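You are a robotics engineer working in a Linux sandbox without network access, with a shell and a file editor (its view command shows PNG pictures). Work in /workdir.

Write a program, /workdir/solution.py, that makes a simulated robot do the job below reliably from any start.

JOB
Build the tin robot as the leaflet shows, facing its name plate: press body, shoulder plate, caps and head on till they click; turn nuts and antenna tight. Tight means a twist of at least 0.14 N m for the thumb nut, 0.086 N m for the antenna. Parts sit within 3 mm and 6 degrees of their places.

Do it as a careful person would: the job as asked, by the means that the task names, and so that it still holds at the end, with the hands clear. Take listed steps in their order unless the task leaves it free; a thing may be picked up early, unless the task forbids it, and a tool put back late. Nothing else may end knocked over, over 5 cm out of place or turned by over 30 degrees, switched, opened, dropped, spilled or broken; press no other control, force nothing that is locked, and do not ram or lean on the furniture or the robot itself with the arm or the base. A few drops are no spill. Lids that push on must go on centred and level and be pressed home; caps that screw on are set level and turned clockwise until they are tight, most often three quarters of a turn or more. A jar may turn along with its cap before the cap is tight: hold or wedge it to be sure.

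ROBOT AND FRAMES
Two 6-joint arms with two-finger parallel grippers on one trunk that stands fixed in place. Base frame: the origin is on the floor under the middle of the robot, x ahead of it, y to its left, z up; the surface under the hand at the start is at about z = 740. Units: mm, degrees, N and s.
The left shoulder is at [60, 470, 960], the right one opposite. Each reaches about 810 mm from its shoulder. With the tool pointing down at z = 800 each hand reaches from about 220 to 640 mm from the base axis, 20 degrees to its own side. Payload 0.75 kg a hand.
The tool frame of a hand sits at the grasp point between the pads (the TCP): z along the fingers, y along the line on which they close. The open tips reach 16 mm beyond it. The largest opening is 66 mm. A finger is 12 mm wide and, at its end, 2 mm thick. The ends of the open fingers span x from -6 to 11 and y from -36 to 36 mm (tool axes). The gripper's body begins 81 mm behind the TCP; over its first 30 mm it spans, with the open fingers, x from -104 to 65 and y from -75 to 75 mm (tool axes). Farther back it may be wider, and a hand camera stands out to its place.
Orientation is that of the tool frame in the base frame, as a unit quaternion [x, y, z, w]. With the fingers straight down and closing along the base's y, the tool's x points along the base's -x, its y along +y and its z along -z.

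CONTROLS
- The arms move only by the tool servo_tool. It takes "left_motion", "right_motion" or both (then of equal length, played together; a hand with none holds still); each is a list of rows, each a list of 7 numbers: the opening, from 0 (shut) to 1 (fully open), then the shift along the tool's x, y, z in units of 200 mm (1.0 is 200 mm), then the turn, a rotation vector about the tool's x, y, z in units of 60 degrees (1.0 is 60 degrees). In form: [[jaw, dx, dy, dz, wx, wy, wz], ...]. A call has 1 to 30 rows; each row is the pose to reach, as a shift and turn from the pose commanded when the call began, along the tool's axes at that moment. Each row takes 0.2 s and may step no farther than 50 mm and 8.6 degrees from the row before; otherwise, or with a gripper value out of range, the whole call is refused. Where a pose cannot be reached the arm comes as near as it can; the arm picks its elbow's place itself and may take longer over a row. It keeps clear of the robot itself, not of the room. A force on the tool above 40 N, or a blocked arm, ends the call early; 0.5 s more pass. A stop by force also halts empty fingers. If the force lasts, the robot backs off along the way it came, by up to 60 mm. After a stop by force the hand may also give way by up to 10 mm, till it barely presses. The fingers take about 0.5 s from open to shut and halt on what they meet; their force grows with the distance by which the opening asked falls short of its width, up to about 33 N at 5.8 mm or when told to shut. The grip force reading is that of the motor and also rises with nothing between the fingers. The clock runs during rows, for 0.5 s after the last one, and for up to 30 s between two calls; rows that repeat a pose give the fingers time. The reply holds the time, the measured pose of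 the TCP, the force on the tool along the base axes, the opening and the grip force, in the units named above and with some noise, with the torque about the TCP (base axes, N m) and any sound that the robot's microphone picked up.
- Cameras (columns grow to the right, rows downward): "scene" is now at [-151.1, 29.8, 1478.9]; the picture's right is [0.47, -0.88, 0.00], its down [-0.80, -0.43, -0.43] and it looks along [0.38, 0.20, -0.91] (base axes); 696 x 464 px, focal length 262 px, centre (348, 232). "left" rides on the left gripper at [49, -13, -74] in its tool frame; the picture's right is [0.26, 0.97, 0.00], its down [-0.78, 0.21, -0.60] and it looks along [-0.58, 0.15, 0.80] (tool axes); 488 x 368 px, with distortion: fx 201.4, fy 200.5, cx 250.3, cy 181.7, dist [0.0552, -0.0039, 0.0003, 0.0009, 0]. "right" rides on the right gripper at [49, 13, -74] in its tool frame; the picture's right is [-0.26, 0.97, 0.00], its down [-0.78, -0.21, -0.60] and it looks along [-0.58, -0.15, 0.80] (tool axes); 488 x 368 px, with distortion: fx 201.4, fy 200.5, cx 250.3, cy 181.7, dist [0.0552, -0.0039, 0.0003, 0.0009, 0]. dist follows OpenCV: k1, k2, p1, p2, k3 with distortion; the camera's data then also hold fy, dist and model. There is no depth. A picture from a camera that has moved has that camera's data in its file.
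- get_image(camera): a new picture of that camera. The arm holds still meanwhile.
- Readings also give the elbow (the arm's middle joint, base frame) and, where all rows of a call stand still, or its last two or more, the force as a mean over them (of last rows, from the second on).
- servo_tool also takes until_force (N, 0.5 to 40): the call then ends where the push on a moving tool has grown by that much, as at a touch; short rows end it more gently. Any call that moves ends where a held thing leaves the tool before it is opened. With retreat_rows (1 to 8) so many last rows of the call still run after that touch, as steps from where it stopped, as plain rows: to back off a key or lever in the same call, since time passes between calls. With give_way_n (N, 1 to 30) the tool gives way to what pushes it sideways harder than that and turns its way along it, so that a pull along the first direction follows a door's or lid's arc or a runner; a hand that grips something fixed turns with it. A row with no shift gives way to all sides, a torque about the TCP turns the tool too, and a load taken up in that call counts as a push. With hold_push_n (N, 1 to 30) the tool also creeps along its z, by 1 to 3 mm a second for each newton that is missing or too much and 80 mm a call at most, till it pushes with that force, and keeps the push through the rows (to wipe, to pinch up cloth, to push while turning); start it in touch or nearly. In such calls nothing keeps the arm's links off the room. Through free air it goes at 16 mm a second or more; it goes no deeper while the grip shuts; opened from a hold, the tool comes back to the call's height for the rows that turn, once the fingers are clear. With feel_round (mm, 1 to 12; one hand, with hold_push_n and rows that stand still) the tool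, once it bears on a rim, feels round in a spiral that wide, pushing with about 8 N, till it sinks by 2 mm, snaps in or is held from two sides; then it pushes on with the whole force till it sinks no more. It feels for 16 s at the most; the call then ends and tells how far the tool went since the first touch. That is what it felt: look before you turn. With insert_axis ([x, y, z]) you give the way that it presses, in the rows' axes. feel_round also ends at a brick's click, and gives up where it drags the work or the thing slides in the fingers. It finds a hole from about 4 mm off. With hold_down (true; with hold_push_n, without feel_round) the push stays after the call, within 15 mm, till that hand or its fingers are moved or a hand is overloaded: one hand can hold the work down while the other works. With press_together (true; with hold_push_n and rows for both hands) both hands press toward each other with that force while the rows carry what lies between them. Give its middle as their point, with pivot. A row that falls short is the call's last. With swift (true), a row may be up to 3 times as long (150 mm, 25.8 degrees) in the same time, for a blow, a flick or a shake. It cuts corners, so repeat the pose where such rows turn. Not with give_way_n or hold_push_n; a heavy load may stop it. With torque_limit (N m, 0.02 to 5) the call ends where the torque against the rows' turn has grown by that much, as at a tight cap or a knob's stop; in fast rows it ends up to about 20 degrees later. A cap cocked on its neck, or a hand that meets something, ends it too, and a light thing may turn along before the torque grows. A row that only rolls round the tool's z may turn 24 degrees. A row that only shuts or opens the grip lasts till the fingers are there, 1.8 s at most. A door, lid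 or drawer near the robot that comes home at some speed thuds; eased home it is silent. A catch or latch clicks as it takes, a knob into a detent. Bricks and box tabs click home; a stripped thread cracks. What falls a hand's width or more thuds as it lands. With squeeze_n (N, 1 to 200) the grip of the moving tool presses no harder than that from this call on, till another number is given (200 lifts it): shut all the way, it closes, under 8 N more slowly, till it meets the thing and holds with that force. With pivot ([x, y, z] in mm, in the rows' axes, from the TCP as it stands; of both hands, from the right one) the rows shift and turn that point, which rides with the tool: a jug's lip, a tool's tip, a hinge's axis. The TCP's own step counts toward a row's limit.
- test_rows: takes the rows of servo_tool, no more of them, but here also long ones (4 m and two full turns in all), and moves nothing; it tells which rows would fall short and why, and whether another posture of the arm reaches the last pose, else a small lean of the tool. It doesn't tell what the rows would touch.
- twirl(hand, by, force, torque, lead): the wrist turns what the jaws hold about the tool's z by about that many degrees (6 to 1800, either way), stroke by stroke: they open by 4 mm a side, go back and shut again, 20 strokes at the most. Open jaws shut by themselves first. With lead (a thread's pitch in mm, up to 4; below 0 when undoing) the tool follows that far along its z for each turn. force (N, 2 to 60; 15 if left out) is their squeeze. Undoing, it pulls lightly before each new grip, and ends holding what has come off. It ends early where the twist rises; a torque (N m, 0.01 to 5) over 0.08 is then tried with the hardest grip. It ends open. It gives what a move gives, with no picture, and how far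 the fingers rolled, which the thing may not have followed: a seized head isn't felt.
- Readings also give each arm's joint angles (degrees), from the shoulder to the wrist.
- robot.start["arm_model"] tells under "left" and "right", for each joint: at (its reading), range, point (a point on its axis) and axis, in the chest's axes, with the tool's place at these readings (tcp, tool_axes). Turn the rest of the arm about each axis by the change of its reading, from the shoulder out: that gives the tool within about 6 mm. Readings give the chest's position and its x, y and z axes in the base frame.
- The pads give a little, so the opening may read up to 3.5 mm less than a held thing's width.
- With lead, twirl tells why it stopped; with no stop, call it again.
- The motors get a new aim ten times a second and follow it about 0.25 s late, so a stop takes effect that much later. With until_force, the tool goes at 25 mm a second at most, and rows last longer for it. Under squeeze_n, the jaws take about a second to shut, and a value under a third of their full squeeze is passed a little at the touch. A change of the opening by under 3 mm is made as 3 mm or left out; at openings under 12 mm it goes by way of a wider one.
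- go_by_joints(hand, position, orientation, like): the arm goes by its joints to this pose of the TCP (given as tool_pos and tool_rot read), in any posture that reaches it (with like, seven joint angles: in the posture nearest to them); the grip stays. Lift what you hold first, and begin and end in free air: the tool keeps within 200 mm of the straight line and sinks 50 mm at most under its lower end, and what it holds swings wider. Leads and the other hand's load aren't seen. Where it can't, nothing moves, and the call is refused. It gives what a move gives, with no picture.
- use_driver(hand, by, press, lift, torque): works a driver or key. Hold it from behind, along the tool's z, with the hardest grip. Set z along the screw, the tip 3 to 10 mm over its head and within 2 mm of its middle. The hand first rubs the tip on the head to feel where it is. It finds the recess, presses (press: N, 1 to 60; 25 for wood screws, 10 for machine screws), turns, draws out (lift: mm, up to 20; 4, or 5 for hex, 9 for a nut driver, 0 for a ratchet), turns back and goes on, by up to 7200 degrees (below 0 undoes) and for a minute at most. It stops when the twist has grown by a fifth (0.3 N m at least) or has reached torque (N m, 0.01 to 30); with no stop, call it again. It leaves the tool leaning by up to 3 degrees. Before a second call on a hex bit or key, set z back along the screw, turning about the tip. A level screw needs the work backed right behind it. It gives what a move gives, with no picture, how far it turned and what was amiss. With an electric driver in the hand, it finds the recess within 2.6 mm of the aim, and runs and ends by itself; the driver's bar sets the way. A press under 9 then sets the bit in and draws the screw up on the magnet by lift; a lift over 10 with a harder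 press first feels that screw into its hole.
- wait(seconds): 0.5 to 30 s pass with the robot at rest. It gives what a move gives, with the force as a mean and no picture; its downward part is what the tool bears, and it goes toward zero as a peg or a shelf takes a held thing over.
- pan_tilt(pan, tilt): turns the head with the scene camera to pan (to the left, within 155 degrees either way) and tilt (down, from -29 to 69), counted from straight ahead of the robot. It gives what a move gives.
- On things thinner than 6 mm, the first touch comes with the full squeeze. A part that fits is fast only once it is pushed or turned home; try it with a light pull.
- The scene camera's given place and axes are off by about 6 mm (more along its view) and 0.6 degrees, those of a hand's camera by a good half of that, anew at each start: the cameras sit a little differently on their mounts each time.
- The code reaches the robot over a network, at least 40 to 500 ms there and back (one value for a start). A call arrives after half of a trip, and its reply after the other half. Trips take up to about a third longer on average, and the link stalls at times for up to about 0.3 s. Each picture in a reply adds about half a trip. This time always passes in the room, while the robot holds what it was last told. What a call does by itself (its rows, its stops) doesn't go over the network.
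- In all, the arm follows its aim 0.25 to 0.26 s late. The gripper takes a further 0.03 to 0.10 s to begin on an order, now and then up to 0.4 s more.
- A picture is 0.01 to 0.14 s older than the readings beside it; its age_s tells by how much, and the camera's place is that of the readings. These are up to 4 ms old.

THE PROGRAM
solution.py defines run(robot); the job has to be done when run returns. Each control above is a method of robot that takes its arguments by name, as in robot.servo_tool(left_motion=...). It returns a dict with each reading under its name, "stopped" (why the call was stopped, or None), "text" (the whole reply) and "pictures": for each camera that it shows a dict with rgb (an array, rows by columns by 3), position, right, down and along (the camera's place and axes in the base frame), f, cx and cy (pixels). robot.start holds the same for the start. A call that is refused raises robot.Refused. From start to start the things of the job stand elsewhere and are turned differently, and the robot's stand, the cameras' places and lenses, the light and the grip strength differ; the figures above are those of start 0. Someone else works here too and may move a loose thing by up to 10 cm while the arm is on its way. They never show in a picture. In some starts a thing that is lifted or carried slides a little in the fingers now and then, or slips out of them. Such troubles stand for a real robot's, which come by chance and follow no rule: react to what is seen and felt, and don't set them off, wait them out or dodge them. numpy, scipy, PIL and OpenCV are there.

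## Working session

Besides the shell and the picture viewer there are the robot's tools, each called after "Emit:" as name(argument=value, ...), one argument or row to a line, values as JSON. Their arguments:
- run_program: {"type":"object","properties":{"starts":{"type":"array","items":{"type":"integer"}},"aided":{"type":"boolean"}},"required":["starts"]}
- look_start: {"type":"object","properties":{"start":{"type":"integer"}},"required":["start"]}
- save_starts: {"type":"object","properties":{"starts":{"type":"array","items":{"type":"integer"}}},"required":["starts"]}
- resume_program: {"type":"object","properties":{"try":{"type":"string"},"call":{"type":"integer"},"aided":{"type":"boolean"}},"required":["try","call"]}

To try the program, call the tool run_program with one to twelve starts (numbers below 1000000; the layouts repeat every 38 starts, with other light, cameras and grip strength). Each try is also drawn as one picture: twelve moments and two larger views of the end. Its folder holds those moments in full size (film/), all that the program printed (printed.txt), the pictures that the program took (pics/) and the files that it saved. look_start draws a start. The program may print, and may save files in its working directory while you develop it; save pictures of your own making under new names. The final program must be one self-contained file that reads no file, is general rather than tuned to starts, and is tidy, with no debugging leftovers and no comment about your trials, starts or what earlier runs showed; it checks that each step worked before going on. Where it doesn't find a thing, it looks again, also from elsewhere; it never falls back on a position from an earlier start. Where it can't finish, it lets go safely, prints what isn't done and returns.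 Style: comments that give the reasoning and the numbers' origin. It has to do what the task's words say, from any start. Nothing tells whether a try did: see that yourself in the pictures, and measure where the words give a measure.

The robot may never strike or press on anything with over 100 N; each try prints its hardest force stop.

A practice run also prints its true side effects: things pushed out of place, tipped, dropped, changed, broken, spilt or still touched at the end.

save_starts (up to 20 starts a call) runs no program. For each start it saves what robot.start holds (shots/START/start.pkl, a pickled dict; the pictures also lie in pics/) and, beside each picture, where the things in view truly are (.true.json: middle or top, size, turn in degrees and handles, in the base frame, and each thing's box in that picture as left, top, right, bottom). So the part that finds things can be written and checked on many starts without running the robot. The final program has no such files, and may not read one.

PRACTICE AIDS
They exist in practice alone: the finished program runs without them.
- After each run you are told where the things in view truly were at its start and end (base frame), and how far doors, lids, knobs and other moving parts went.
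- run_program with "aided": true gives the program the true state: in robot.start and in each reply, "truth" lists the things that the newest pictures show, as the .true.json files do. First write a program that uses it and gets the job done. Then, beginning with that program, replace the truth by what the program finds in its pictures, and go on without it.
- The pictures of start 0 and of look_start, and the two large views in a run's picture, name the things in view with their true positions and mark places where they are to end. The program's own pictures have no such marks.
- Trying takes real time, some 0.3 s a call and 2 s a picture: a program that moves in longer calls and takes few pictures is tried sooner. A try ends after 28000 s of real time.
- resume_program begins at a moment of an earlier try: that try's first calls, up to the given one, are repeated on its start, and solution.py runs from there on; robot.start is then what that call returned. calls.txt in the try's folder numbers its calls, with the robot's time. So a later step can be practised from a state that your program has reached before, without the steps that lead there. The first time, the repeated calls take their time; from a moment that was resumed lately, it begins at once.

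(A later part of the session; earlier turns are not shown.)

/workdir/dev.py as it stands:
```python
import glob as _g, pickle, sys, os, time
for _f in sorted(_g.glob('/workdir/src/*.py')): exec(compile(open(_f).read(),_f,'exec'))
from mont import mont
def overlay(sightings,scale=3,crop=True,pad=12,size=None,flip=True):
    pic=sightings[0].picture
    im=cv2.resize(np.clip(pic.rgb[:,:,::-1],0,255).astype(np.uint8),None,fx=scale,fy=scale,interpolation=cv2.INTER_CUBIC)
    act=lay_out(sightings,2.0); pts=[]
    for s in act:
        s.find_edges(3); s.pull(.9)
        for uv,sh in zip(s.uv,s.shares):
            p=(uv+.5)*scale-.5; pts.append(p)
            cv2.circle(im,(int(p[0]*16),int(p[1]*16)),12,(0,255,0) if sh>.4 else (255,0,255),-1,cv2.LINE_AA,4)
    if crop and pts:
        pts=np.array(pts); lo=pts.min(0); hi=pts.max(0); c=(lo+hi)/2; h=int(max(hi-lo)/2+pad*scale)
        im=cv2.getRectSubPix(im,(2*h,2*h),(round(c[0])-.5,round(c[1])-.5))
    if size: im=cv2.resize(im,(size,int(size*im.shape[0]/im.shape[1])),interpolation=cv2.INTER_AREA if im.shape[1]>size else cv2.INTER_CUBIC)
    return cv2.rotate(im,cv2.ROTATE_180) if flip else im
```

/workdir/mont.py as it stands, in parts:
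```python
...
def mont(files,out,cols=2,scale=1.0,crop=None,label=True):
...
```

```bash
cd /workdir && ls -la v | head -80; ls runs; cat solution.py; ls runs/008_start4; head -c 1500 runs/008_start4/calls.txt
```

```text
total 6720
drwxr-xr-x 2 agent agent    4096 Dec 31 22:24 .
drwxr-xr-x 9 agent agent    4096 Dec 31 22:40 ..
-rw-r--r-- 1 agent agent 3046166 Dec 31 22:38 a.png
-rw-r--r-- 1 agent agent 3823503 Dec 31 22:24 b.png
002_start1
004_start4
005_start4
006_start4
007_start4
008_start4
import sys; sys.path.insert(0,'/workdir')
from lib0 import *
def run(robot):
    A={'left':Arm(robot,'left'),'right':Arm(robot,'right')}
    out=[]; rng=np.random.default_rng(0)
    def log(a,qc,kind):
        r=a.last; k=a.side+'_'
        out.append(dict(side=a.side,kind=kind,qc=qc.copy(),q=np.delete(a.q,2),p=a.p,R=a.R,f=a.f,tq=r[k+'ft_torque'],t=r['time_s']))
    def mv(a,qc,kind,**kw):
        p,R,_,_=fk(a.side,qc); a.move(p,R,**kw); log(a,qc,kind)
    goq(A['right'],[250,-420,1000],down(0))
    for side in ('left','right'):
        a=A[side]; s=1 if side=='left' else -1
        p=[400,s*250,900]; R=down(-20*s,0); goq(a,p,R); q0=ik(side,p,R)[0]; log(a,q0,'go')
        for k in list(range(1,9))+list(range(7,-9,-1))+list(range(-7,1)):
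            mv(a,q0+0.25*k*np.array([1,1,-1,1,1,1]),'stair')
        for t in range(4):
            a.read(robot.wait(seconds=2)); log(a,q0,'wait')
        for p,yaw,pitch in [([250,s*400,900],0,0),([500,s*150,900],-30*s,0),([330,s*30,1000],-90*s,0),([550,s*300,880],-10*s,40),([400,s*200,930],40*s,45),([450,s*300,950],-70*s,45)]:
            R=down(yaw,pitch)
            if goq(a,p,R) is None: continue
            q0=ik(side,p,R)[0]; log(a,q0,'go')
            for k in range(2):
                sg=rng.choice([-1,1],6)
                for m in (2.5,-2.5):
                    mv(a,q0+sg*m,'big')
                    if k==0: a.read(robot.wait(seconds=.5)); log(a,q0+sg*m,'wait')
        goq(a,[250,s*420,1000],down(0))
    pickle.dump(out,open('id.pkl','wb'))
calls.txt
film
film.png
id.pkl
pics
printed.txt
solution.py
1 2.2 s go_by_joints
2 3.9 s go_by_joints
3 4.9 s servo_tool
4 6.0 s servo_tool
5 7.0 s servo_tool
6 8.0 s servo_tool
7 9.0 s servo_tool
8 10.2 s servo_tool
9 11.2 s servo_tool
10 12.2 s servo_tool
11 13.2 s servo_tool
12 14.2 s servo_tool
13 15.2 s servo_tool
14 16.2 s servo_tool
15 17.2 s servo_tool
16 18.2 s servo_tool
17 19.2 s servo_tool
18 20.2 s servo_tool
19 21.2 s servo_tool
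20 22.2 s servo_tool
21 23.2 s servo_tool
22 24.1 s servo_tool
23 25.2 s servo_tool
24 26.2 s servo_tool
25 27.2 s servo_tool
26 28.2 s servo_tool
27 29.2 s servo_tool
28 30.2 s servo_tool
29 31.1 s servo_tool
30 32.1 s servo_tool
31 33.1 s servo_tool
32 34.1 s servo_tool
33 35.1 s servo_tool
34 36.1 s servo_tool
35 38.9 s wait
36 41.7 s wait
37 44.5 s wait
38 47.4 s wait
39 49.2 s go_by_joints
40 50.2 s servo_tool
41 51.5 s wait
42 52.7 s servo_tool
43 54.0 s wait
44 55.0 s servo_tool
45 56.3 s servo_tool
46 59.1 s go_by_joints
47 60.3 s servo_tool
48 61.6 s wait
49 63.0 s servo_tool
50 64.3 s wait
51 65.6 s servo_tool
52 66.9 s servo_tool
53 68.4 s go_by_joints
54 69.6 s servo_tool
55 71.0 s wait
56 72.5 s servo_tool
57 73.8 s wait
58 74.8 s servo_tool
59 76.2 s servo_tool
60 78.8 s go_by_joints
61 80.0 s servo_tool
62 81.3 s wait
63 82.7 s servo_tool
64 84.0 s wait
65 85.4 s servo_tool
66 86.8 s servo_tool
67 89.0 s go_by_joints
68 90.0 s servo_tool
69 91.4 s wait
70 92.6 s servo_tool
71 93.9 s wait
72 94.9 s servo_tool
73 96.1 s servo_tool
74 99.8 s go_by_joints
75 101.0 s servo_tool
76 102.4
```

View /workdir/start0/pics/000_scene.png

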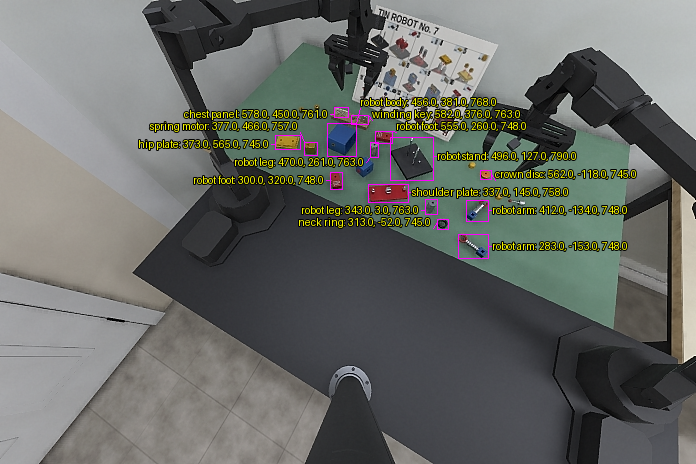

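```bash
cd /workdir && for r in runs/*; do echo $r $(ls $r/pics | wc -l) $(ls $r | tr '\n' ' '); done; cat mont.py; cat runs/004_start4/solution.py | head -60; cat shots/4/pics/000_scene.true.json | head -c 3000
```

```text
runs/002_start1 6 pics
runs/004_start4 8 calls.txt film film.png pics printed.txt solution.py
runs/005_start4 40 calls.txt film film.png pics printed.txt solution.py
runs/006_start4 210 calls.txt film film.png pics printed.txt solution.py views.pkl
runs/007_start4 36 calls.txt film film.png pics printed.txt solution.py views.pkl
runs/008_start4 6 calls.txt film film.png id.pkl pics printed.txt solution.py
import sys,cv2,numpy as np
def mont(files,out,cols=2,scale=1.0,crop=None,label=True):
    ims=[]
    for f in files:
        im=cv2.imread(f) if isinstance(f,str) else f
        if crop: im=im[crop[1]:crop[3],crop[0]:crop[2]]
        im=cv2.resize(im,None,fx=scale,fy=scale,interpolation=cv2.INTER_CUBIC if scale>=1 else cv2.INTER_AREA)
        if label and isinstance(f,str): cv2.putText(im,'/'.join(f.split('/')[-3:]).replace('pics/',''),(2,12),0,0.45,(0,255,255),1)
        ims.append(im)
    h=max(i.shape[0] for i in ims); w=max(i.shape[1] for i in ims)
    rows=(len(ims)+cols-1)//cols
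    M=np.zeros((rows*h,cols*w,3),np.uint8)
    for k,i in enumerate(ims):
        M[k//cols*h:k//cols*h+i.shape[0],k%cols*w:k%cols*w+i.shape[1]]=i
    cv2.imwrite(out,M)
if __name__=='__main__':
    mont(sys.argv[4:],sys.argv[1],int(sys.argv[2]),float(sys.argv[3]))
import numpy as np, time, os
from scipy.spatial.transform import Rotation as Rot
def run(robot):
    print(os.getcwd(), os.listdir('.'), os.path.exists('/workdir/mont.py'), os.cpu_count())
    print([k for k in dir(robot) if not k.startswith('_')])
    t=time.time()
    r=robot.servo_tool(left_motion=[[1,0,0,-0.1,0,0,0]])
    print(time.time()-t, r['text'], list(r), list(r['pictures']))
    t=time.time()
    r=robot.get_image(camera='left')
    print(time.time()-t, r['text'], list(r), list(r['pictures']))
    t=time.time()
    r=robot.wait(seconds=0.5)
    print(time.time()-t, r['text'], list(r), list(r['pictures']))
    t=time.time()
    r=robot.test_rows(left_motion=[[1,-2,0,0,0,0,0]])
    print(time.time()-t, r['text'], list(r))
    t=time.time()
    r=robot.pan_tilt(pan=0,tilt=50)
    print(time.time()-t, r['text'], list(r), list(r['pictures']))
    t=time.time()
    r=robot.go_by_joints(hand='left',position=[400,300,1000],orientation=[0,1,0,0])
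    print(time.time()-t, r['text'], list(r), list(r['pictures']))
    print(robot.start.get('truth'))
    t=time.process_time(); a=np.random.rand(1000,1000); a@a; print(time.process_time()-t)
{"time_s": 0.0, "things": [{"name": "robot stand", "centre": [473.0, 48.0, 790.0], "size": [130.0, 100.0, 100.0], "yaw": 89.0, "tilt": 0, "foot_top_z": [740.0, 840.0], "box": [326, 202, 375, 241]}, {"name": "robot foot", "centre": [609.0, 535.0, 748.0], "size": [32.0, 57.0, 16.0], "yaw": 17.0, "tilt": 0, "foot_top_z": [740.0, 756.0], "box": [185, 176, 206, 189]}, {"name": "robot leg", "centre": [460.0, 176.0, 763.0], "size": [24.0, 24.0, 46.0], "yaw": -55.0, "tilt": 0, "foot_top_z": [740.0, 786.0], "box": [298, 213, 309, 231]}, {"name": "robot foot", "centre": [472.0, 274.0, 748.0], "size": [32.0, 57.0, 16.0], "yaw": 100.0, "tilt": 0, "foot_top_z": [740.0, 756.0], "box": [264, 211, 277, 230]}, {"name": "robot leg", "centre": [596.0, 176.0, 763.0], "size": [24.0, 24.0, 46.0], "yaw": -75.0, "tilt": 0, "foot_top_z": [740.0, 786.0], "box": [306, 178, 315, 195]}, {"name": "hip plate", "centre": [346.0, 111.0, 745.0], "size": [80.0, 56.0, 11.0], "yaw": -47.0, "tilt": 0, "foot_top_z": [740.0, 751.0], "box": [305, 247, 343, 279]}, {"name": "spring motor", "centre": [315.0, 293.0, 757.0], "size": [36.0, 26.0, 34.0], "yaw": 157.0, "tilt": 0, "foot_top_z": [740.0, 774.0], "box": [239, 256, 259, 277]}, {"name": "chest panel", "centre": [631.0, 401.0, 761.0], "size": [56.0, 4.0, 35.0], "yaw": -84.0, "tilt": 0, "foot_top_z": [744.0, 779.0], "box": [228, 171, 249, 179]}, {"name": "winding key", "centre": [639.0, 328.0, 763.0], "size": [68.0, 4.0, 38.0], "yaw": -84.0, "tilt": 0, "foot_top_z": [744.0, 782.0], "box": [252, 169, 275, 177]}, {"name": "robot arm", "centre": [423.0, -224.0, 748.0], "size":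 [33.0, 89.0, 16.0], "yaw": -83.0, "tilt": 0, "foot_top_z": [740.0, 756.0], "box": [445, 229, 462, 258]}, {"name": "robot arm", "centre": [579.0, 4.0, 748.0], "size": [33.0, 89.0, 16.0], "yaw": -1.0, "tilt": 0, "foot_top_z": [740.0, 756.0], "box": [353, 192, 383, 202]}, {"name": "neck ring", "centre": [418.0, -162.0, 745.0], "size": [30.0, 30.0, 10.0], "yaw": -12.0, "tilt": 0, "foot_top_z": [740.0, 750.0], "box": [423, 239, 435, 250]}, {"name": "crown disc", "centre": [647.0, 157.0, 745.0], "size": [32.0, 30.0, 10.0], "yaw": -103.0, "tilt": 0, "foot_top_z": [740.0, 750.0], "box": [314, 175, 325, 184]}, {"name": "thumb nut", "centre": [406.0, 301.0, 747.0], "size": [20.0, 20.0, 14.0], "yaw": 54.0, "tilt": 0, "foot_top_z": [740.0, 754.0], "box": [251, 235, 260, 244]}, {"name": "thumb nut", "centre": [534.0, 212.0, 747.0], "size": [20.0, 20.0, 14.0], "yaw": -36.0, "tilt": 0, "foot_top_z": [740.0, 754.0], "box": [292, 201, 300, 209]}, {"name": "robot body", "centre": [440.0, 504.0, 768.0], "size": [80.0, 56.0, 72.0], "yaw": 105.0, "tilt": 90, "foot_top_z": [740.0, 796.0], "box": [162, 202, 202, 239]}]}
```

```bash
cd /workdir && ls runs/005_start4/pics | grep png; python mont.py v/a.png 5 0.6 $(ls runs/005_start4/pics/*.png)
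```

```text
000_left.png
000_right.png
000_scene.png
005_left.png
007_left.png
009_left.png
012_left.png
014_left.png
016_left.png
019_left.png
021_left.png
023_left.png
026_left.png
028_left.png
030_left.png
033_left.png
035_left.png
037_left.png
039_left.png
043_scene.png
```

View /workdir/v/a.png

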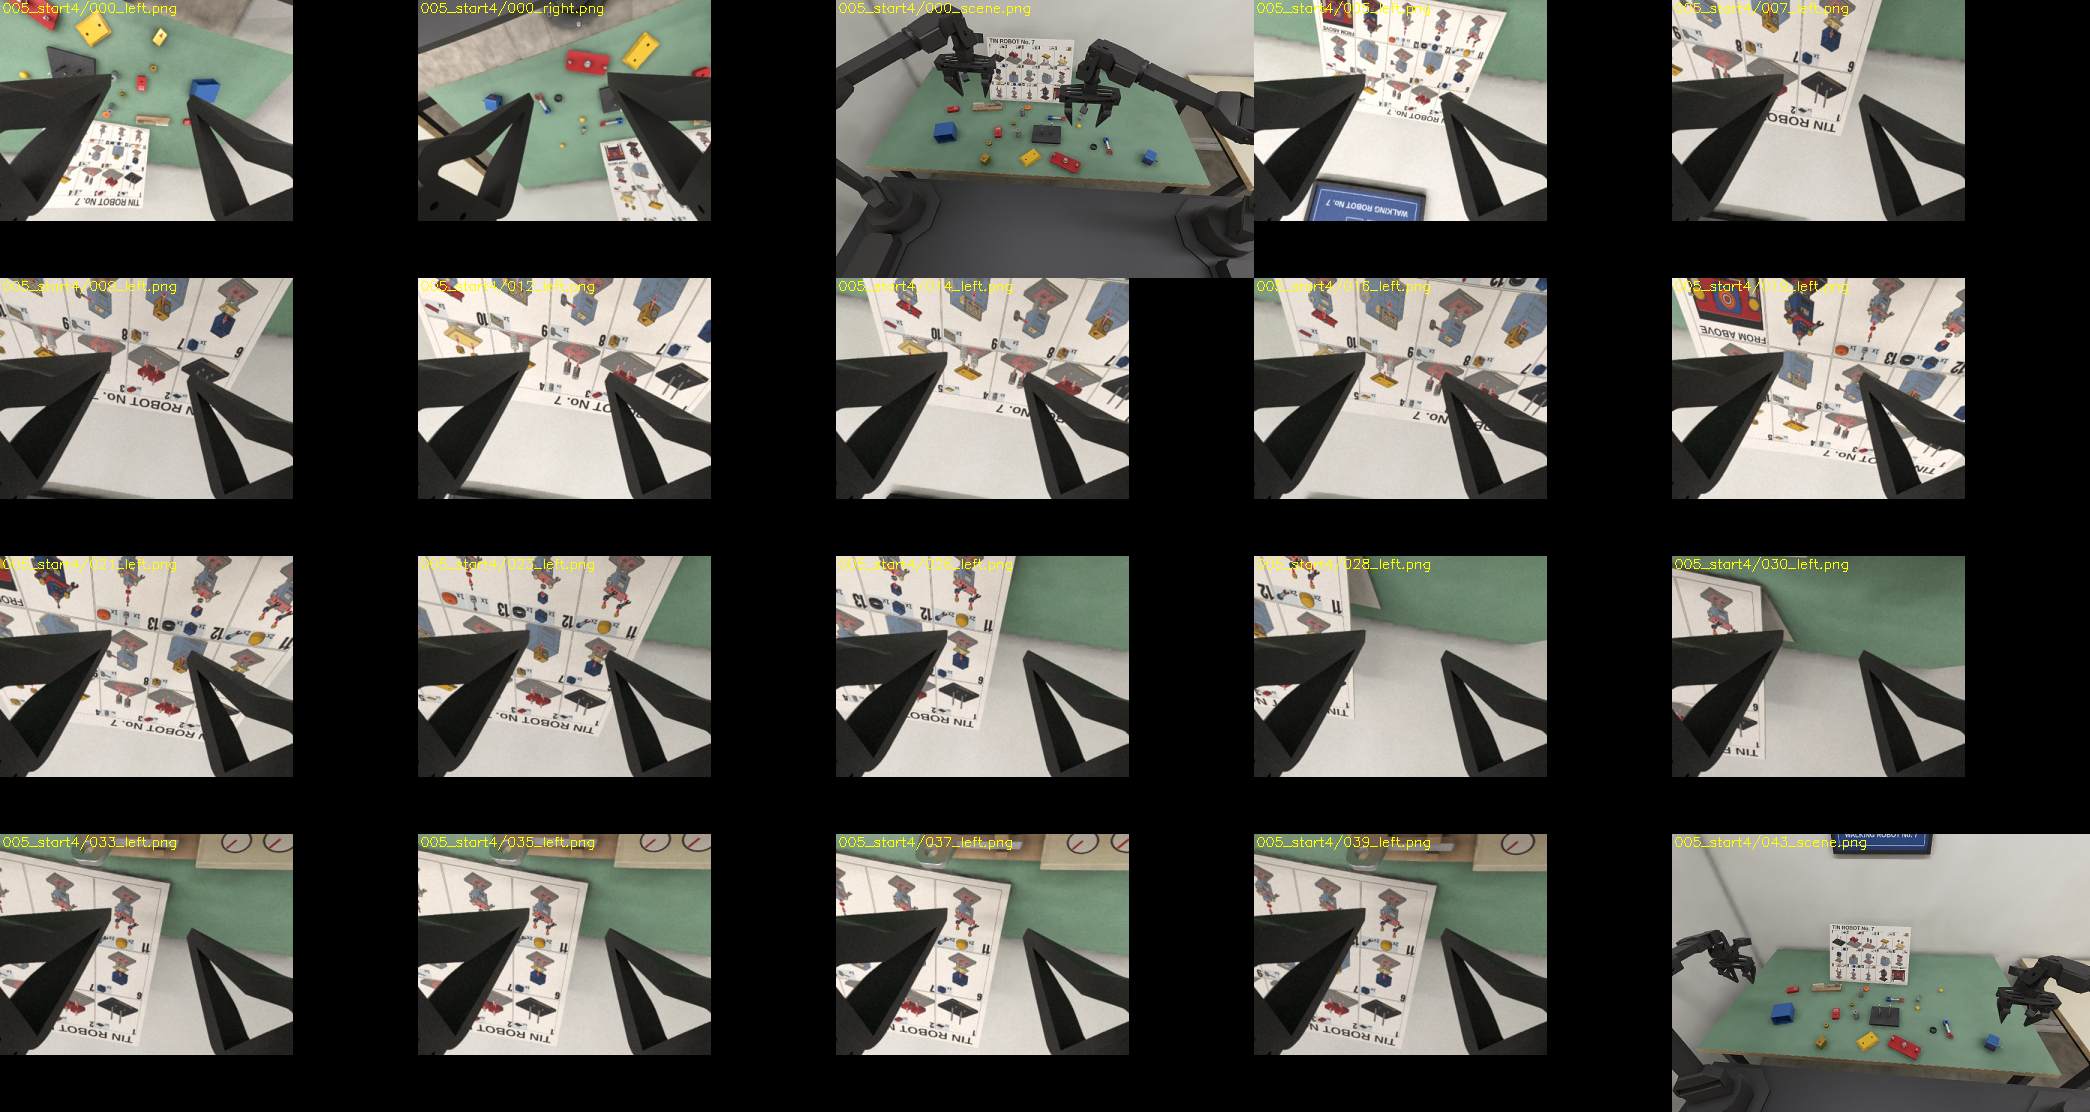

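```bash
cd /workdir && python -c "
from mont import *
ims=[cv2.rotate(cv2.imread('runs/005_start4/pics/%03d_left.png'%k),cv2.ROTATE_180) for k in (9,16,19,23)]
mont(ims,'v/a.png',2,1.9)"
```

```text
(no output)
```

View /workdir/v/a.png

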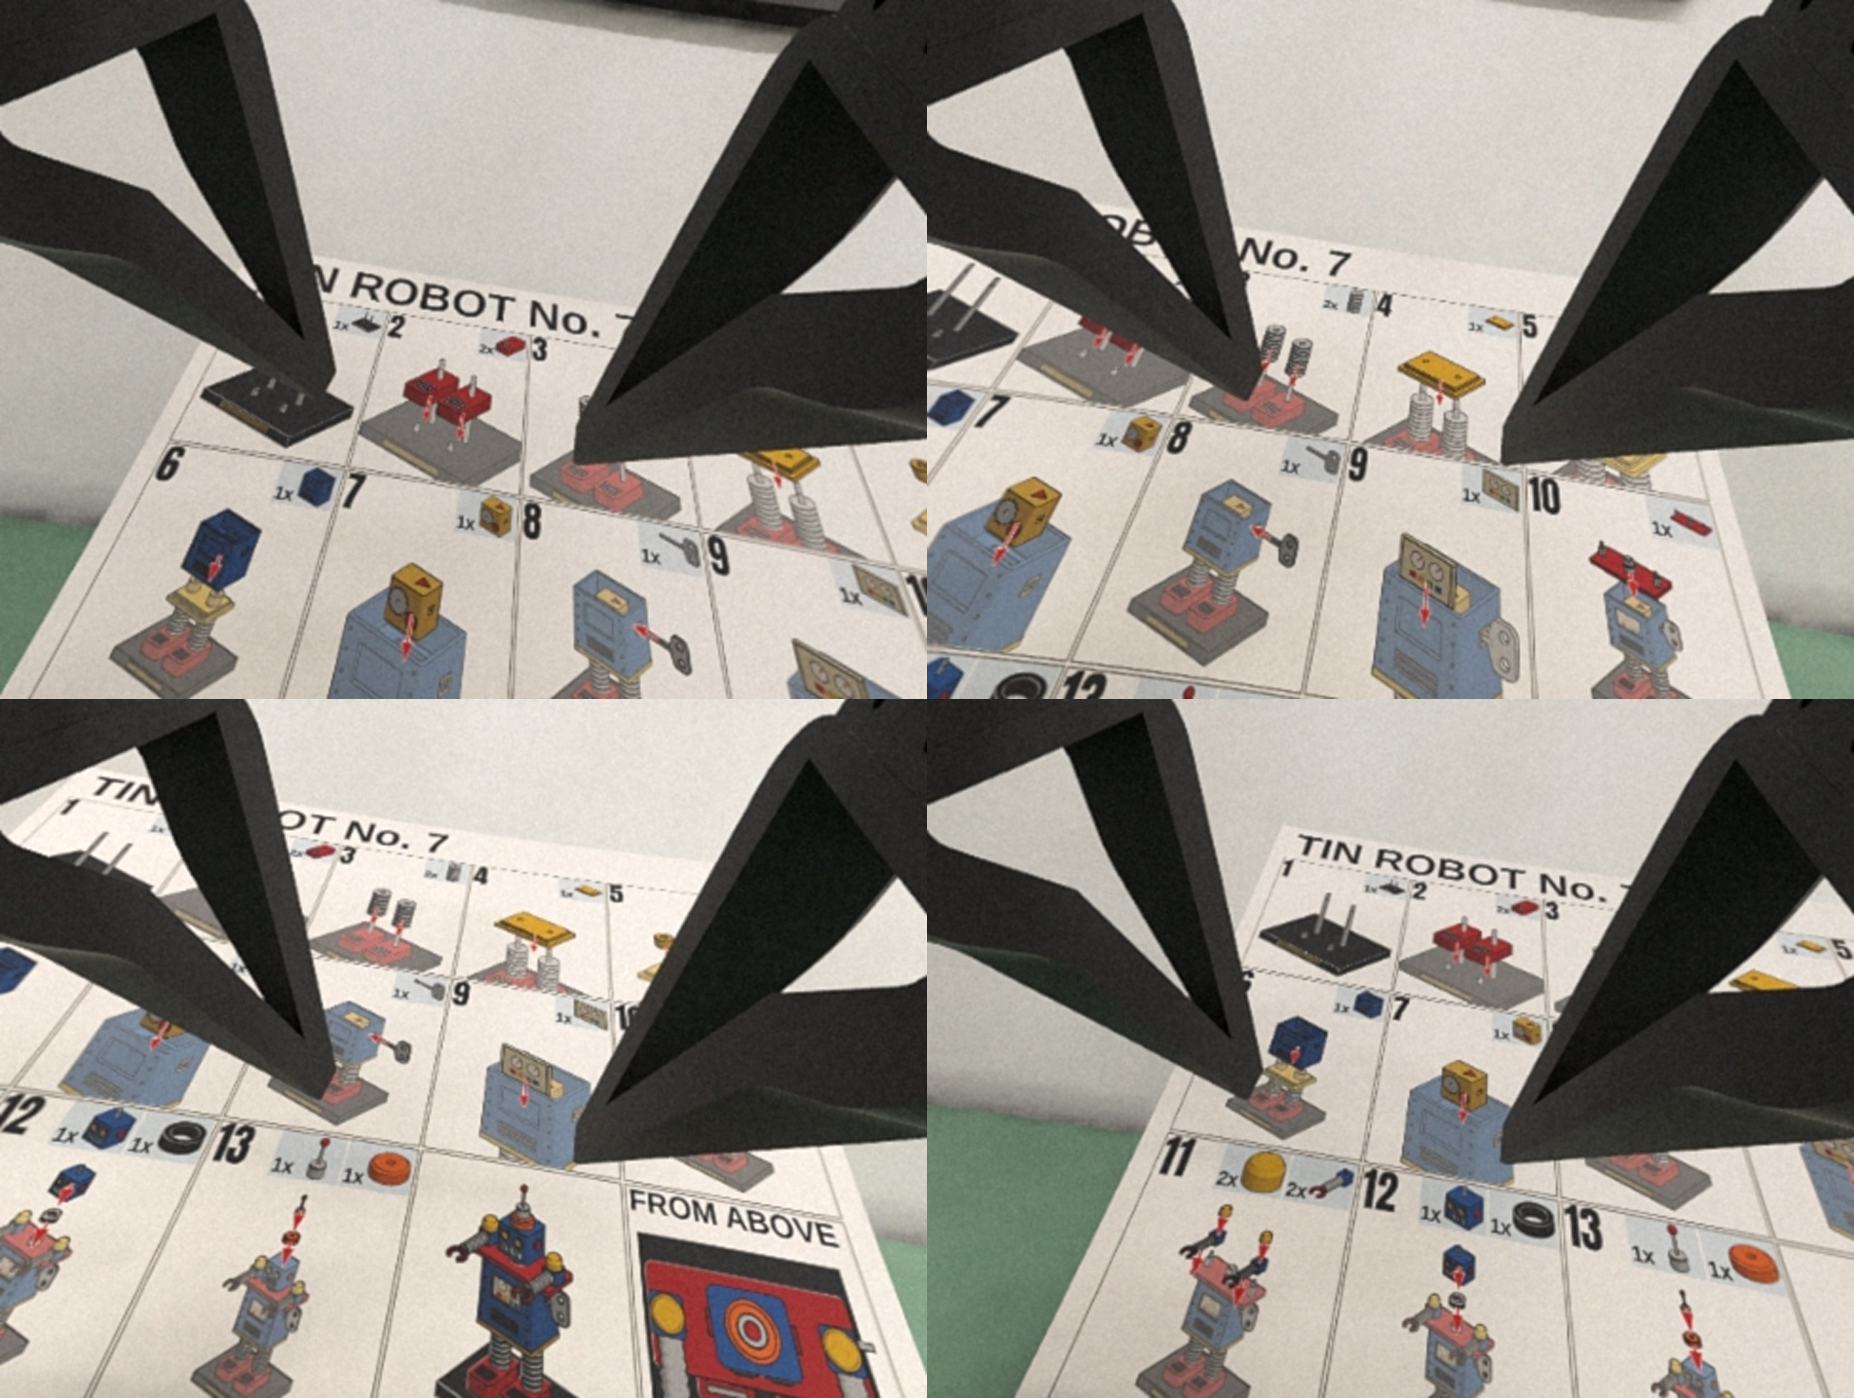

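```bash
cd /workdir && cat ba2.py ba3.py id2.py; python - <<'E'
import pickle,numpy as np
np.set_printoptions(precision=2,suppress=True,linewidth=160)
d=pickle.load(open('runs/008_start4/id.pkl','rb'))
q0=d[0]['qc']
for r in d[:37]: print(r['kind'],(r['qc']-q0)[0].round(2),r['q']-q0,r['f'],r['tq'])
E
```

```text
from ba1 import *
start=pickle.load(open('shots/4/start.pkl','rb'))
LK={s:Linkage(start,s) for s in ('left','right')}
def exact_q(lk,tool,q):
    for _ in range(3):
        T,J=lk.slopes(q); W=np.array([10,10,10,10,10,10.]); q=q+np.linalg.solve((J.T*W**2)@J+np.eye(6)*100,(J.T*W**2)@to_step(inv(T)@tool))
    return q
if __name__=='__main__':
  for v in V[::12]:
    lk=LK[v['side']]; q=np.delete(v['q'],2); tool=pose(v['p'],v['R']); print(to_step(inv(tool)@lk.tool(q)),[s-q for s in lk.solve(tool)][:1],exact_q(lk,tool,q)-q)
  mounts,out=pickle.load(open('ba1.pkl','rb'))
  CAL={s:Calibration(LK[s]) for s in LK}
  CAL['left'].values[:6]=[0,.3,-.3,-.9,2.2,-1]; CAL['right'].values[:6]=[-1.6,.3,-.4,3.3,1.4,3]
  pics=[Picture(v['pic']) for v in V]
  post=[Posture(CAL[v['side']],exact_q(LK[v['side']],pose(v['p'],v['R']),np.delete(v['q'],2))) for v in V]
  def views(ids,items):
    S=[]
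    for i in ids:
        m=mounts[V[i]['side']]
        S+=[Sighting(pics[i],FING[s],[Back(m),shift(0,s*33,0)],0) for s in (-1,1)]
        S+=[Sighting(pics[i],SH_[n],[Back(m),Back(post[i]),T]) for n,T in items if np.linalg.norm(follow([T])[0][:3,3]-pics[i].read[:3,3])<330]
    return S
  fit(views(range(0,84,2),parts),list(CAL.values()),(10,6,4))
  for c in CAL.values(): print(c.values)
  extra=[]; ims=[]
  rest={'shoulder':np.eye(4),'cap':np.eye(4),'head':shift(0,19,20)@turn(X,90),'antenna':shift(0,15,8.3)@turn(X,95)}
  for n,xy,ids in (('shoulder',(335,-46),range(66,72)),('head',(386,-399),range(84,90)),('cap',(547,-107),range(90,96)),('antenna',(600,-111),range(96,102))):
    best=None
    for yaw in range(0,360,20):
        T=shift(*xy,740)@turn(Z,yaw); i=ids[2 if n!='antenna' else 1]
        S=views([i],[(n,T@rest[n])]); sh,merit=best_shift(S,40,3)
        if best is None or merit>best[0]: best=(merit,T,sh,S[-1])
    merit,T,sh,s=best; C=T@rest[n]@inv(s.T); c=apply(s.T,SH_[n].centre); z=apply(C,c)
    r=C[:3,:3]@s.picture.rays(s.picture.project(c)+sh)[0]; T[:3,3]+=C[:3,3]+r*(z[2]-C[2,3])/r[2]-z
    g=Guess(T,[5,5,.5,.3,.3,10]); S=views(ids,[(n,T)])
    for s in S:
        if s.weight: s.chain=s.chain[:2]+[g,rest[n]]
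    fit(S,[g],(12,8,5,3)); extra.append((n,g.T@rest[n])); print(n,merit,g.T[:3,3],heading(g.T[:3,0]))
    for k in (0,2,3): ims.append(overlay(S[3*k:3*k+3],4,size=480))
  mont(ims,'v/a.png',4)
  pickle.dump((extra,{s:CAL[s].values for s in CAL}),open('ba2.pkl','wb'))
from ba2 import *
mounts,out=pickle.load(open('ba1.pkl','rb')); extra,cv=pickle.load(open('ba2.pkl','rb'))
CAL={s:Calibration(LK[s]) for s in LK}
for s in CAL: CAL[s].values=cv[s].copy()
pics=[Picture(v['pic']) for v in V]
for p in pics: p.tint=p.tint.astype(np.float16)
post=[Posture(CAL[v['side']],exact_q(LK[v['side']],pose(v['p'],v['R']),np.delete(v['q'],2))) for v in V]
dims['head'].update(w=46,d=44,h=40,st=60,ez=20); dims['antenna'].update(d=17,h=15,bz=41,bd=9); dims['cap'].update(d=21.5,h=17,h1=9)
items=[]
for n,T in parts:
    if n=='body': items.append((n,Guess(T,[.3,.3,.3,.1,.3,.1]),np.eye(4)))
    else: items.append((n,Guess(T,[.3,.3,.02,.02,.02,.3] if n not in('panel','key','arm') else [1,1,.3,1,1,.5]),np.eye(4)))
free=[5,5,.02,.02,.02,5]
items.append(('shoulder',Guess(shift(328,-37.7,740)@turn(Z,-115),free),np.eye(4)))
items.append(('head',Guess(shift(366,-386,740)@turn(Z,-30),[5,5,1.5,1,.02,5]),shift(0,20,22)@turn(X,90)))
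items.append(('cap',Guess(shift(533.7,-101,740),free),np.eye(4)))
items.append(('antenna',Guess(shift(590.4,-108,740)@turn(Z,65.4),[5,5,1,3,.02,5]),shift(0,15,8.5)@turn(X,90)))
items.append(('rack',Guess(shift(635,364,740)@turn(Z,-84),free),np.eye(4)))
dims['rack'].update(w=152,d=40,h=14,fx=-27)
slack=[Guess(np.eye(4),[1,1,1,.4,.4,.4]) for v in V]
S=[];per=[]
for i,v in enumerate(V):
    m=mounts[v['side']]; P=[Sighting(pics[i],FING[s],[Back(m),shift(0,s*33,0)],0) for s in (-1,1)]
    for n,g,rest in items:
        c=apply(inv(pics[i].read),g.T[:3,3])
        if np.linalg.norm(c)<330 and c[2]>20 and abs(c[0]/c[2])<1.5 and abs(c[1]/c[2])<1.2:
            s=Sighting(pics[i],None,[Back(m),Back(slack[i]),Back(post[i]),g,rest],1 if np.linalg.norm(c)<220 else .4); s.key=(n,0); s.g=g; P.append(s)
    S+=P; per.append(P)
G=list(CAL.values())+slack+[g for n,g,r in items]
fixed=[('stand','top'),('leg','h'),('leg','d'),('foot','h'),('body','w'),('body','h'),('body','d'),('hip','w'),('hip','d'),('hip','h2'),('motor','h'),('ring','h'),('crown','h'),('nut','h')]
dimfit(S,G,dims,lambda k,d:M[k[0]][0](**d),reaches=(9,7,5,4,3,2.5,2),prior=2,fixed=fixed)
for c in CAL.values(): print(c.values)
for n,g,r in items: print(n,g.T[:3,3],to_step(g.T)[3:])
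E=np.array([to_step(g.T) for g in slack]); print('slack',E[:60].std(0),E[60:].std(0))
pickle.dump((mounts,[dict(tool=p.link()[0]@g.T,cov=g.cov*.1,sup=1) for p,g in zip(post,slack)]),open('ba3.pkl','wb'))
pickle.dump((dims,[(n,g.T@r) for n,g,r in items]),open('dims.pkl','wb'))
ims=[]
for i,n in [(1,'body'),(7,'foot'),(19,'motor'),(25,'hip'),(27,'hip'),(34,'leg'),(38,'rack'),(43,'key'),(50,'stand'),(51,'stand'),(56,'crown'),(69,'shoulder'),(67,'shoulder'),(73,'ring'),(82,'arm'),(84,'head'),(87,'head'),(94,'cap'),(97,'antenna'),(9,'nut')]:
    c=[s for s in per[i] if getattr(s,'key',[0])[0]==n]; c=min(c,key=lambda s:np.linalg.norm(follow(s.chain)[0][:3,3]))
    for s in per[i]: s.weight=float(s is c)
    ims.append(overlay(per[i],5,pad=5,size=390))
mont(ims,'v/a.png',5)
from dev import *
import glob,json
np.set_printoptions(linewidth=200,suppress=True,precision=2)
start=pickle.load(open('shots/4/start.pkl','rb')); LK={s:Linkage(start,s) for s in ('left','right')}
D=pickle.load(open('runs/008_start4/id.pkl','rb'))
def levers(lk,q):
    T,ax,pt=lk.frames(q); c=np.array([pt[2],pt[3],T[:3,3]])
    return np.array([[-np.cross(ax[j],p-pt[j])[2]/300*(k>=(0,0,1,2,2,2)[j]) for k,p in enumerate(c)] for j in range(6)])
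for side in LK:
    d=[x for x in D if x['side']==side]; R=[]
    for a,b in zip(d,d[1:]):
        if b['kind']=='big': R.append((levers(LK[side],b['qc']),np.sign(b['q']-a['q'])*(abs(b['q']-a['q'])>1),b['q']-b['qc']))
    for j in range(6):
        rr=[r for r in R if r[1][j]]; L=np.array([r[0][j] for r in rr]); s=np.array([r[1][j] for r in rr]); e=np.array([r[2][j] for r in rr])
        t=L@[.3,.5,.5] if j<3 else L[:,2]
        A=np.c_[t,-s,-s*abs(t),np.ones(len(s))]; x=np.linalg.solve(A.T@A+.02*np.eye(4),A.T@e); print(side,j,len(e),x,'res %.2f'%(e-A@x).std(),t.min().round(2),t.max().round(2))
rows=[]
for s in range(38):
    t={x['name']:x for x in json.load(open(f'shots/{s}/pics/000_scene.true.json'))['things']}
    k=t['winding key']; bow=np.array(k['centre'])+turn(Z,k['yaw'])[:3,0]*21
    f=lambda p:(int(np.hypot(p[0]-60,p[1]-470)),int(heading([p[0]-60,p[1]-470])))
    rows.append((s,f(t['chest panel']['centre'])[0],*f(bow),int(k['yaw']),f(t['robot body']['centre'])[0],int(t['robot body']['yaw']),t['robot body']['tilt']))
print([r for r in rows if r[2]>560])
print(np.array(rows).min(0),np.array(rows).max(0))
go 0.0 [0.19 0.21 0.16 0.1  0.03 0.29] [ 0.7 -1.8  1.9] [0.04, 0.02, 0.05]
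stair 0.25 [0.19 0.51 0.36 0.1  0.33 0.29] [-2.8  2.   0.7] [-0.04, -0.08, -0.03]
stair 0.5 [0.19 0.81 0.26 0.5  0.23 0.29] [-1.7  1.9  1.1] [-0.04, -0.09, -0.04]
stair 0.75 [0.39 1.11 0.26 0.5  0.63 0.49] [-3.8  3.3  0.2] [0.0, -0.08, -0.1]
stair 1.0 [0.69 1.41 0.06 0.9  0.83 0.59] [-5.4  4.6  0.1] [-0.02, -0.07, -0.05]
stair 1.25 [ 0.89  1.61 -0.24  1.2   1.13  0.79] [-4.8  3.3 -1.1] [-0.01, -0.07, -0.07]
stair 1.5 [ 1.39  1.81 -0.44  1.5   1.23  1.19] [-5.   3.6  0. ] [-0.02, -0.05, -0.08]
stair 1.75 [ 1.59  2.11 -0.74  1.6   1.63  1.49] [-3.5  2.   0.7] [0.07, 0.0, -0.06]
stair 2.0 [ 1.69  2.31 -1.04  2.    1.93  1.49] [-5.7  3.9  0.1] [-0.03, -0.06, -0.08]
stair 1.75 [ 1.69  2.31 -1.04  2.    2.03  1.49] [-5.5  3.  -0.8] [-0.01, -0.07, -0.02]
stair 1.5 [ 1.69  2.31 -1.14  1.6   1.73  1.49] [-1.1  0.5  0.4] [0.01, 0.05, 0.02]
stair 1.25 [ 1.69  2.31 -1.04  1.4   1.23  1.49] [ 3.1 -3.8  0.3] [0.04, 0.07, 0.09]
stair 1.0 [ 1.19  2.31 -1.04  1.3   1.23  1.09] [ 2.4 -1.7 -0.6] [-0.06, -0.02, 0.11]
stair 0.75 [ 1.19  2.31 -0.94  0.8   1.13  0.99] [ 4.4 -4.9 -1.2] [0.0, 0.07, 0.03]
stair 0.5 [ 0.79  2.21 -0.54  0.8   0.63  0.69] [ 5.3 -4.  -0.7] [-0.01, 0.09, 0.1]
stair 0.25 [ 0.69  1.81 -0.24  0.4   0.23  0.39] [ 5.9 -4.4 -0.3] [0.01, 0.06, 0.1]
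stair 0.0 [ 0.19  1.71 -0.14  0.4   0.23 -0.21] [ 3.7 -3.2 -1.7] [-0.07, -0.03, 0.1]
stair -0.25 [ 0.09  1.21  0.56  0.   -0.37 -0.21] [ 5.6 -4.4 -1.8] [0.01, 0.07, 0.1]
stair -0.5 [-0.41  1.11  0.66  0.   -0.47 -0.61] [ 4.3 -3.2 -1.9] [-0.04, 0.0, 0.08]
stair -0.75 [-0.41  0.91  0.76 -0.7  -0.57 -0.61] [ 5.4 -4.8 -1. ] [0.03, 0.08, 0.02]
stair -1.0 [-0.71  0.71  0.86 -0.7  -0.57 -0.81] [ 4.9 -3.4 -1.3] [0.02, 0.04, 0.1]
stair -1.25 [-0.91  0.41  1.16 -1.1  -1.17 -0.91] [ 6.5 -4.8 -0.5] [0.05, 0.06, 0.11]
stair -1.5 [-1.31  0.31  1.36 -1.1  -1.27 -1.21] [ 3.9 -3.5 -1.7] [-0.04, -0.03, 0.09]
stair -1.75 [-1.41 -0.09  1.76 -1.4  -1.77 -1.71] [ 5.8 -3.9 -1.6] [-0.02, 0.05, 0.12]
stair -2.0 [-1.61 -0.19  1.76 -1.7  -1.67 -1.81] [ 4.9 -3.2 -1.3] [-0.05, 0.0, 0.09]
stair -1.75 [-1.71 -0.29  1.96 -1.7  -1.77 -1.91] [ 6.1 -3.2 -0.8] [0.04, 0.04, 0.0]
stair -1.5 [-1.71 -0.39  1.96 -1.6  -1.57 -1.61] [ 3.5 -1.1 -1.9] [0.01, -0.08, -0.08]
stair -1.25 [-1.51 -0.39  1.96 -1.4  -1.47 -1.51] [ 0.2  0.5 -0.7] [0.0, -0.13, -0.07]
stair -1.0 [-1.41 -0.39  1.96 -1.   -0.87 -1.51] [-2.2  2.5 -1. ] [0.0, -0.12, -0.04]
stair -0.75 [-1.11 -0.39  1.76 -0.9  -0.67 -1.11] [-4.7  3.2 -0.8] [0.01, -0.06, -0.09]
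stair -0.5 [-0.81 -0.29  1.56 -0.8  -0.57 -0.81] [-4.6  3.3 -0.5] [0.03, 0.01, -0.11]
stair -0.25 [-0.51  0.01  1.16 -0.4  -0.17 -0.71] [-5.2  2.6  0.5] [-0.01, -0.07, -0.09]
stair 0.0 [-0.41  0.31  0.96  0.1   0.13 -0.31] [-5.1  4.1 -0.1] [0.02, -0.09, -0.11]
wait 0.0 [-0.41  0.31  0.86  0.1   0.13 -0.31] [-3.9  3.6  0.3] [0.03, -0.06, -0.08]
wait 0.0 [-0.31  0.31  0.76  0.1   0.13 -0.31] [-4.4  2.8  0.9] [-0.05, -0.08, -0.08]
wait 0.0 [-0.31  0.31  0.66  0.1   0.13 -0.31] [-2.8  3.3 -1.5] [-0.02, -0.11, -0.07]
wait 0.0 [-0.31  0.41  0.56  0.1   0.13 -0.31] [-2.4  2.4 -1.6] [-0.01, -0.08, -0.07]
```

```bash
cd /workdir && python - <<'E'
import pickle,numpy as np
d,p=pickle.load(open('dims.pkl','rb'))
for k,v in d.items(): print(k,{a:round(float(b),1) for a,b in v.items()})
s=pickle.load(open('shots/4/start.pkl','rb'))
print(s['arm_model']['left']); print(list(s))
E
cat ba1.py; python mont.py v/a.png 3 1.3 $(ls runs/006_start4/pics/*_left.png | sed -n '50,55p')
```

```text
stand {'w': 129.1, 'd': 99.2, 'h': 14.7, 'z0': 2.8, 'rx': 22.0, 'ry': 6.2, 'rd': 5.4, 'top': 100.0, 'py': -11.4, 'pd': 6.1, 'ph': 17.1}
foot {'w': 31.4, 'd': 56.4, 'h': 16.0, 'z0': 0.8, 'c': 4.7, 'hy': 11.6, 'hd': 7.1, 's0': -9.0, 'sp': 6.0, 'sw': 22.0, 'sd': 3.0}
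leg {'d': 24.0, 'h': 46.0, 'hd': 6.5, 'z0': 5.6}
hip {'w': 80.0, 'd': 56.0, 'h': 4.3, 'w2': 69.0, 'd2': 45.1, 'h2': 11.0, 'hx': 22.0, 'hd': 6.6}
nut {'d': 19.4, 'h': 14.0, 'hd': 6.5, 'z0': 0.5}
motor {'w': 35.2, 'd': 25.3, 'h': 34.0, 'z0': 0.2, 't0': 2.0, 't1': 14.2, 'tw': 6.0, 'hz': 18.5, 'hd': 5.7}
body {'w': 80.0, 'd': 56.0, 'h': 72.0, 'c': 3.0, 'kz': 47.5, 'ky': 3.6, 'kd': 12.4, 'ko': 12.7, 'iw': 72.7, 'id_': 49.5}
shoulder {'w': 124.1, 'd': 55.9, 'z0': 6.2, 'h': 11.8, 'c': 5.1, 'px': 51.0, 'pw': 8.0, 'ph': 27.6, 'pd': 5.2, 'pt': 35.3, 'nd': 18.5, 'nh': 21.1, 'bw': 11.8, 'bh': 32.8}
ring {'d': 29.8, 'h': 10.0, 'hd': 20.1, 'z0': 0.8}
crown {'d': 31.4, 'h': 10.0, 'hd': 6.1, 'z0': -0.1, 'h1': 8.4, 'd2': 27.5}
arm {'w': 20.8, 'd': 22.7, 'h': 15.7, 'c': 2.8, 'hd': 8.9, 'td': 14.3, 't1': 53.9, 'cy': -65.4, 'cd': 27.5, 'ct': 3.3}
head {'w': 47.8, 'd': 41.6, 'h': 37.0, 'c': 4.5, 'sd': 5.3, 'st': 54.8, 'ed': 13.1, 'ez': 20.3, 'et': 3.0, 'hd': 12.6}
cap {'d': 21.0, 'h1': 8.4, 'h': 15.8, 'z0': 0.2}
antenna {'d': 13.3, 'h': 13.2, 'sd': 2.7, 'bz': 40.8, 'bd': 9.2, 'hd': 9.7}
panel {'w': 55.8, 'd': 3.8, 'h': 35.2, 'cx': 9.7, 'cz': 22.4, 'cd': 13.0}
key {'bw': 25.4, 'bh': 34.8, 't': 3.7, 'c': 9.4, 's': 2.9, 'l': 54.1, 'hz': 12.1, 'hd': 10.5}
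rack {'w': 149.8, 'd': 44.0, 'h': 13.9, 'fx': -27.8, 'fw': 7.5, 'fd': 13.6, 'fh': 26.6}
{'at': [38.6, 0.08, 0.0, 83.24, 0.01, 97.9, 38.43], 'range': [[-175.0, 175.0], [-104.0, 70.0], [0.0, 0.0], [2.0, 178.0], [-175.0, 175.0], [-105.0, 126.0], [-175.0, 175.0]], 'point': [[60.0, 470.0, -48.0], [60.0, 470.0, 0.0], [60.0, 470.0, 0.0], [106.9, 432.6, 299.9], [262.1, 308.6, 323.2], [339.7, 246.7, 334.8], [338.0, 248.1, 230.1]], 'axis': [[0.0, 0.0, -1.0], [0.6239, 0.7815, 0.0], [0.0, 0.0, 0.0], [0.6239, 0.7815, 0.0], [-0.7762, 0.6197, -0.1163], [0.6239, 0.7815, -0.0001], [0.0168, -0.0133, 0.9998]], 'slides': [False, False, False, False, False, False, False], 'tcp': [336.5, 249.3, 135.1], 'tool_axes': [[-0.9999, 0.0021, 0.016], [0.0023, 0.9999, 0.0132], [-0.016, 0.0133, -0.9998]]}
['stopped', 'text', 'time_s', 'left_tool_pos', 'left_tool_rot', 'left_contact_force', 'left_ft_torque', 'left_opening', 'left_gripper_force', 'left_joint angles', 'left_elbow', 'right_tool_pos', 'right_tool_rot', 'right_contact_force', 'right_ft_torque', 'right_opening', 'right_gripper_force', 'right_joint angles', 'right_elbow', 'chest position', 'chest axes', 'head pan, tilt', 'pictures', 'arm_model']
from dimfit import *
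import json
V=pickle.load(open('runs/006_start4/views.pkl','rb'))
dims={k:dict(v[1]) for k,v in M.items()}
SH_={k:M[k][0](**dims[k]) for k in M}
NAME={'robot stand':'stand','robot foot':'foot','robot leg':'leg','hip plate':'hip','spring motor':'motor','chest panel':'panel','winding key':'key','robot arm':'arm','neck ring':'ring','crown disc':'crown','thumb nut':'nut','robot body':'body'}
def truth_pose(t):
    n=NAME[t['name']]; T=shift(*t['centre'])@turn(Z,t['yaw'])@turn(X,t['tilt'])@shift(*-SH_[n].centre)
    if n not in('panel','key'): T[2,3]+=740-apply(T,SH_[n].vertices)[:,2].min()+(0.1 if n!='body' else 0)
    return n,T
parts=[truth_pose(t) for t in json.load(open('shots/4/pics/000_scene.true.json'))['things']]
parts=[p for p in parts if not (p[0]=='nut' and p[1][0,3]<420)]
if __name__=='__main__':
  mounts={}
  for side in ('left','right'):
    v=[v for v in V if v['side']==side][2]; pic=Picture(v['pic']); g=Guess(inv(pose(v['p'],v['R']))@pic.read,[2.5,2.5,3.5,.3,.3,.3])
    fit([Sighting(pic,FING[s],[Back(g),shift(0,s*33,0)]) for s in (-1,1)],[g],(14,8,4,2)); mounts[side]=g.T
  out=[];ims=[]
  for i,v in enumerate(V):
    pic=Picture(v['pic']); tool=pose(v['p'],v['R']); m=mounts[v['side']]
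    g=Guess(tool,[8,8,8,4,4,4])
    F=[Sighting(pic,FING[s],[Back(m),shift(0,s*33,0)],0) for s in (-1,1)]
    S=[Sighting(pic,SH_[n],[Back(m),Back(g),T]) for n,T in parts if np.linalg.norm(T[:3,3]-pic.read[:3,3])<450]
    sh,merit=best_shift(S+F,30)
    g.T=g.T@m@turn(Y,-sh[0]/201/RAD*.9)@turn(X,sh[1]/201/RAD*.9)@inv(m)
    fit(S+F,[g],(14,10,8,5,3))
    sup=sum(s.support*s.seen for s in S)/(sum(s.seen for s in S)+1e-6)
    out.append(dict(tool=g.T,cov=g.cov,sup=sup))
    e=g.T@inv(tool)
    print(i,v['name'],sh,'%.2f %.2f %d'%(merit,sup,sum(s.seen for s in S)),(g.T[:3,3]-tool[:3,3]).round(1),to_step(inv(tool)@g.T)[3:].round(1),np.delete(v['q'],2).round(0)) if i%3==0 else 0
    if i in (3,9,27,45,50,80): ims.append(overlay(S+F,2,False,size=650))
  pickle.dump((mounts,out),open('ba1.pkl','wb')); mont(ims,'v/a.png',3)
```

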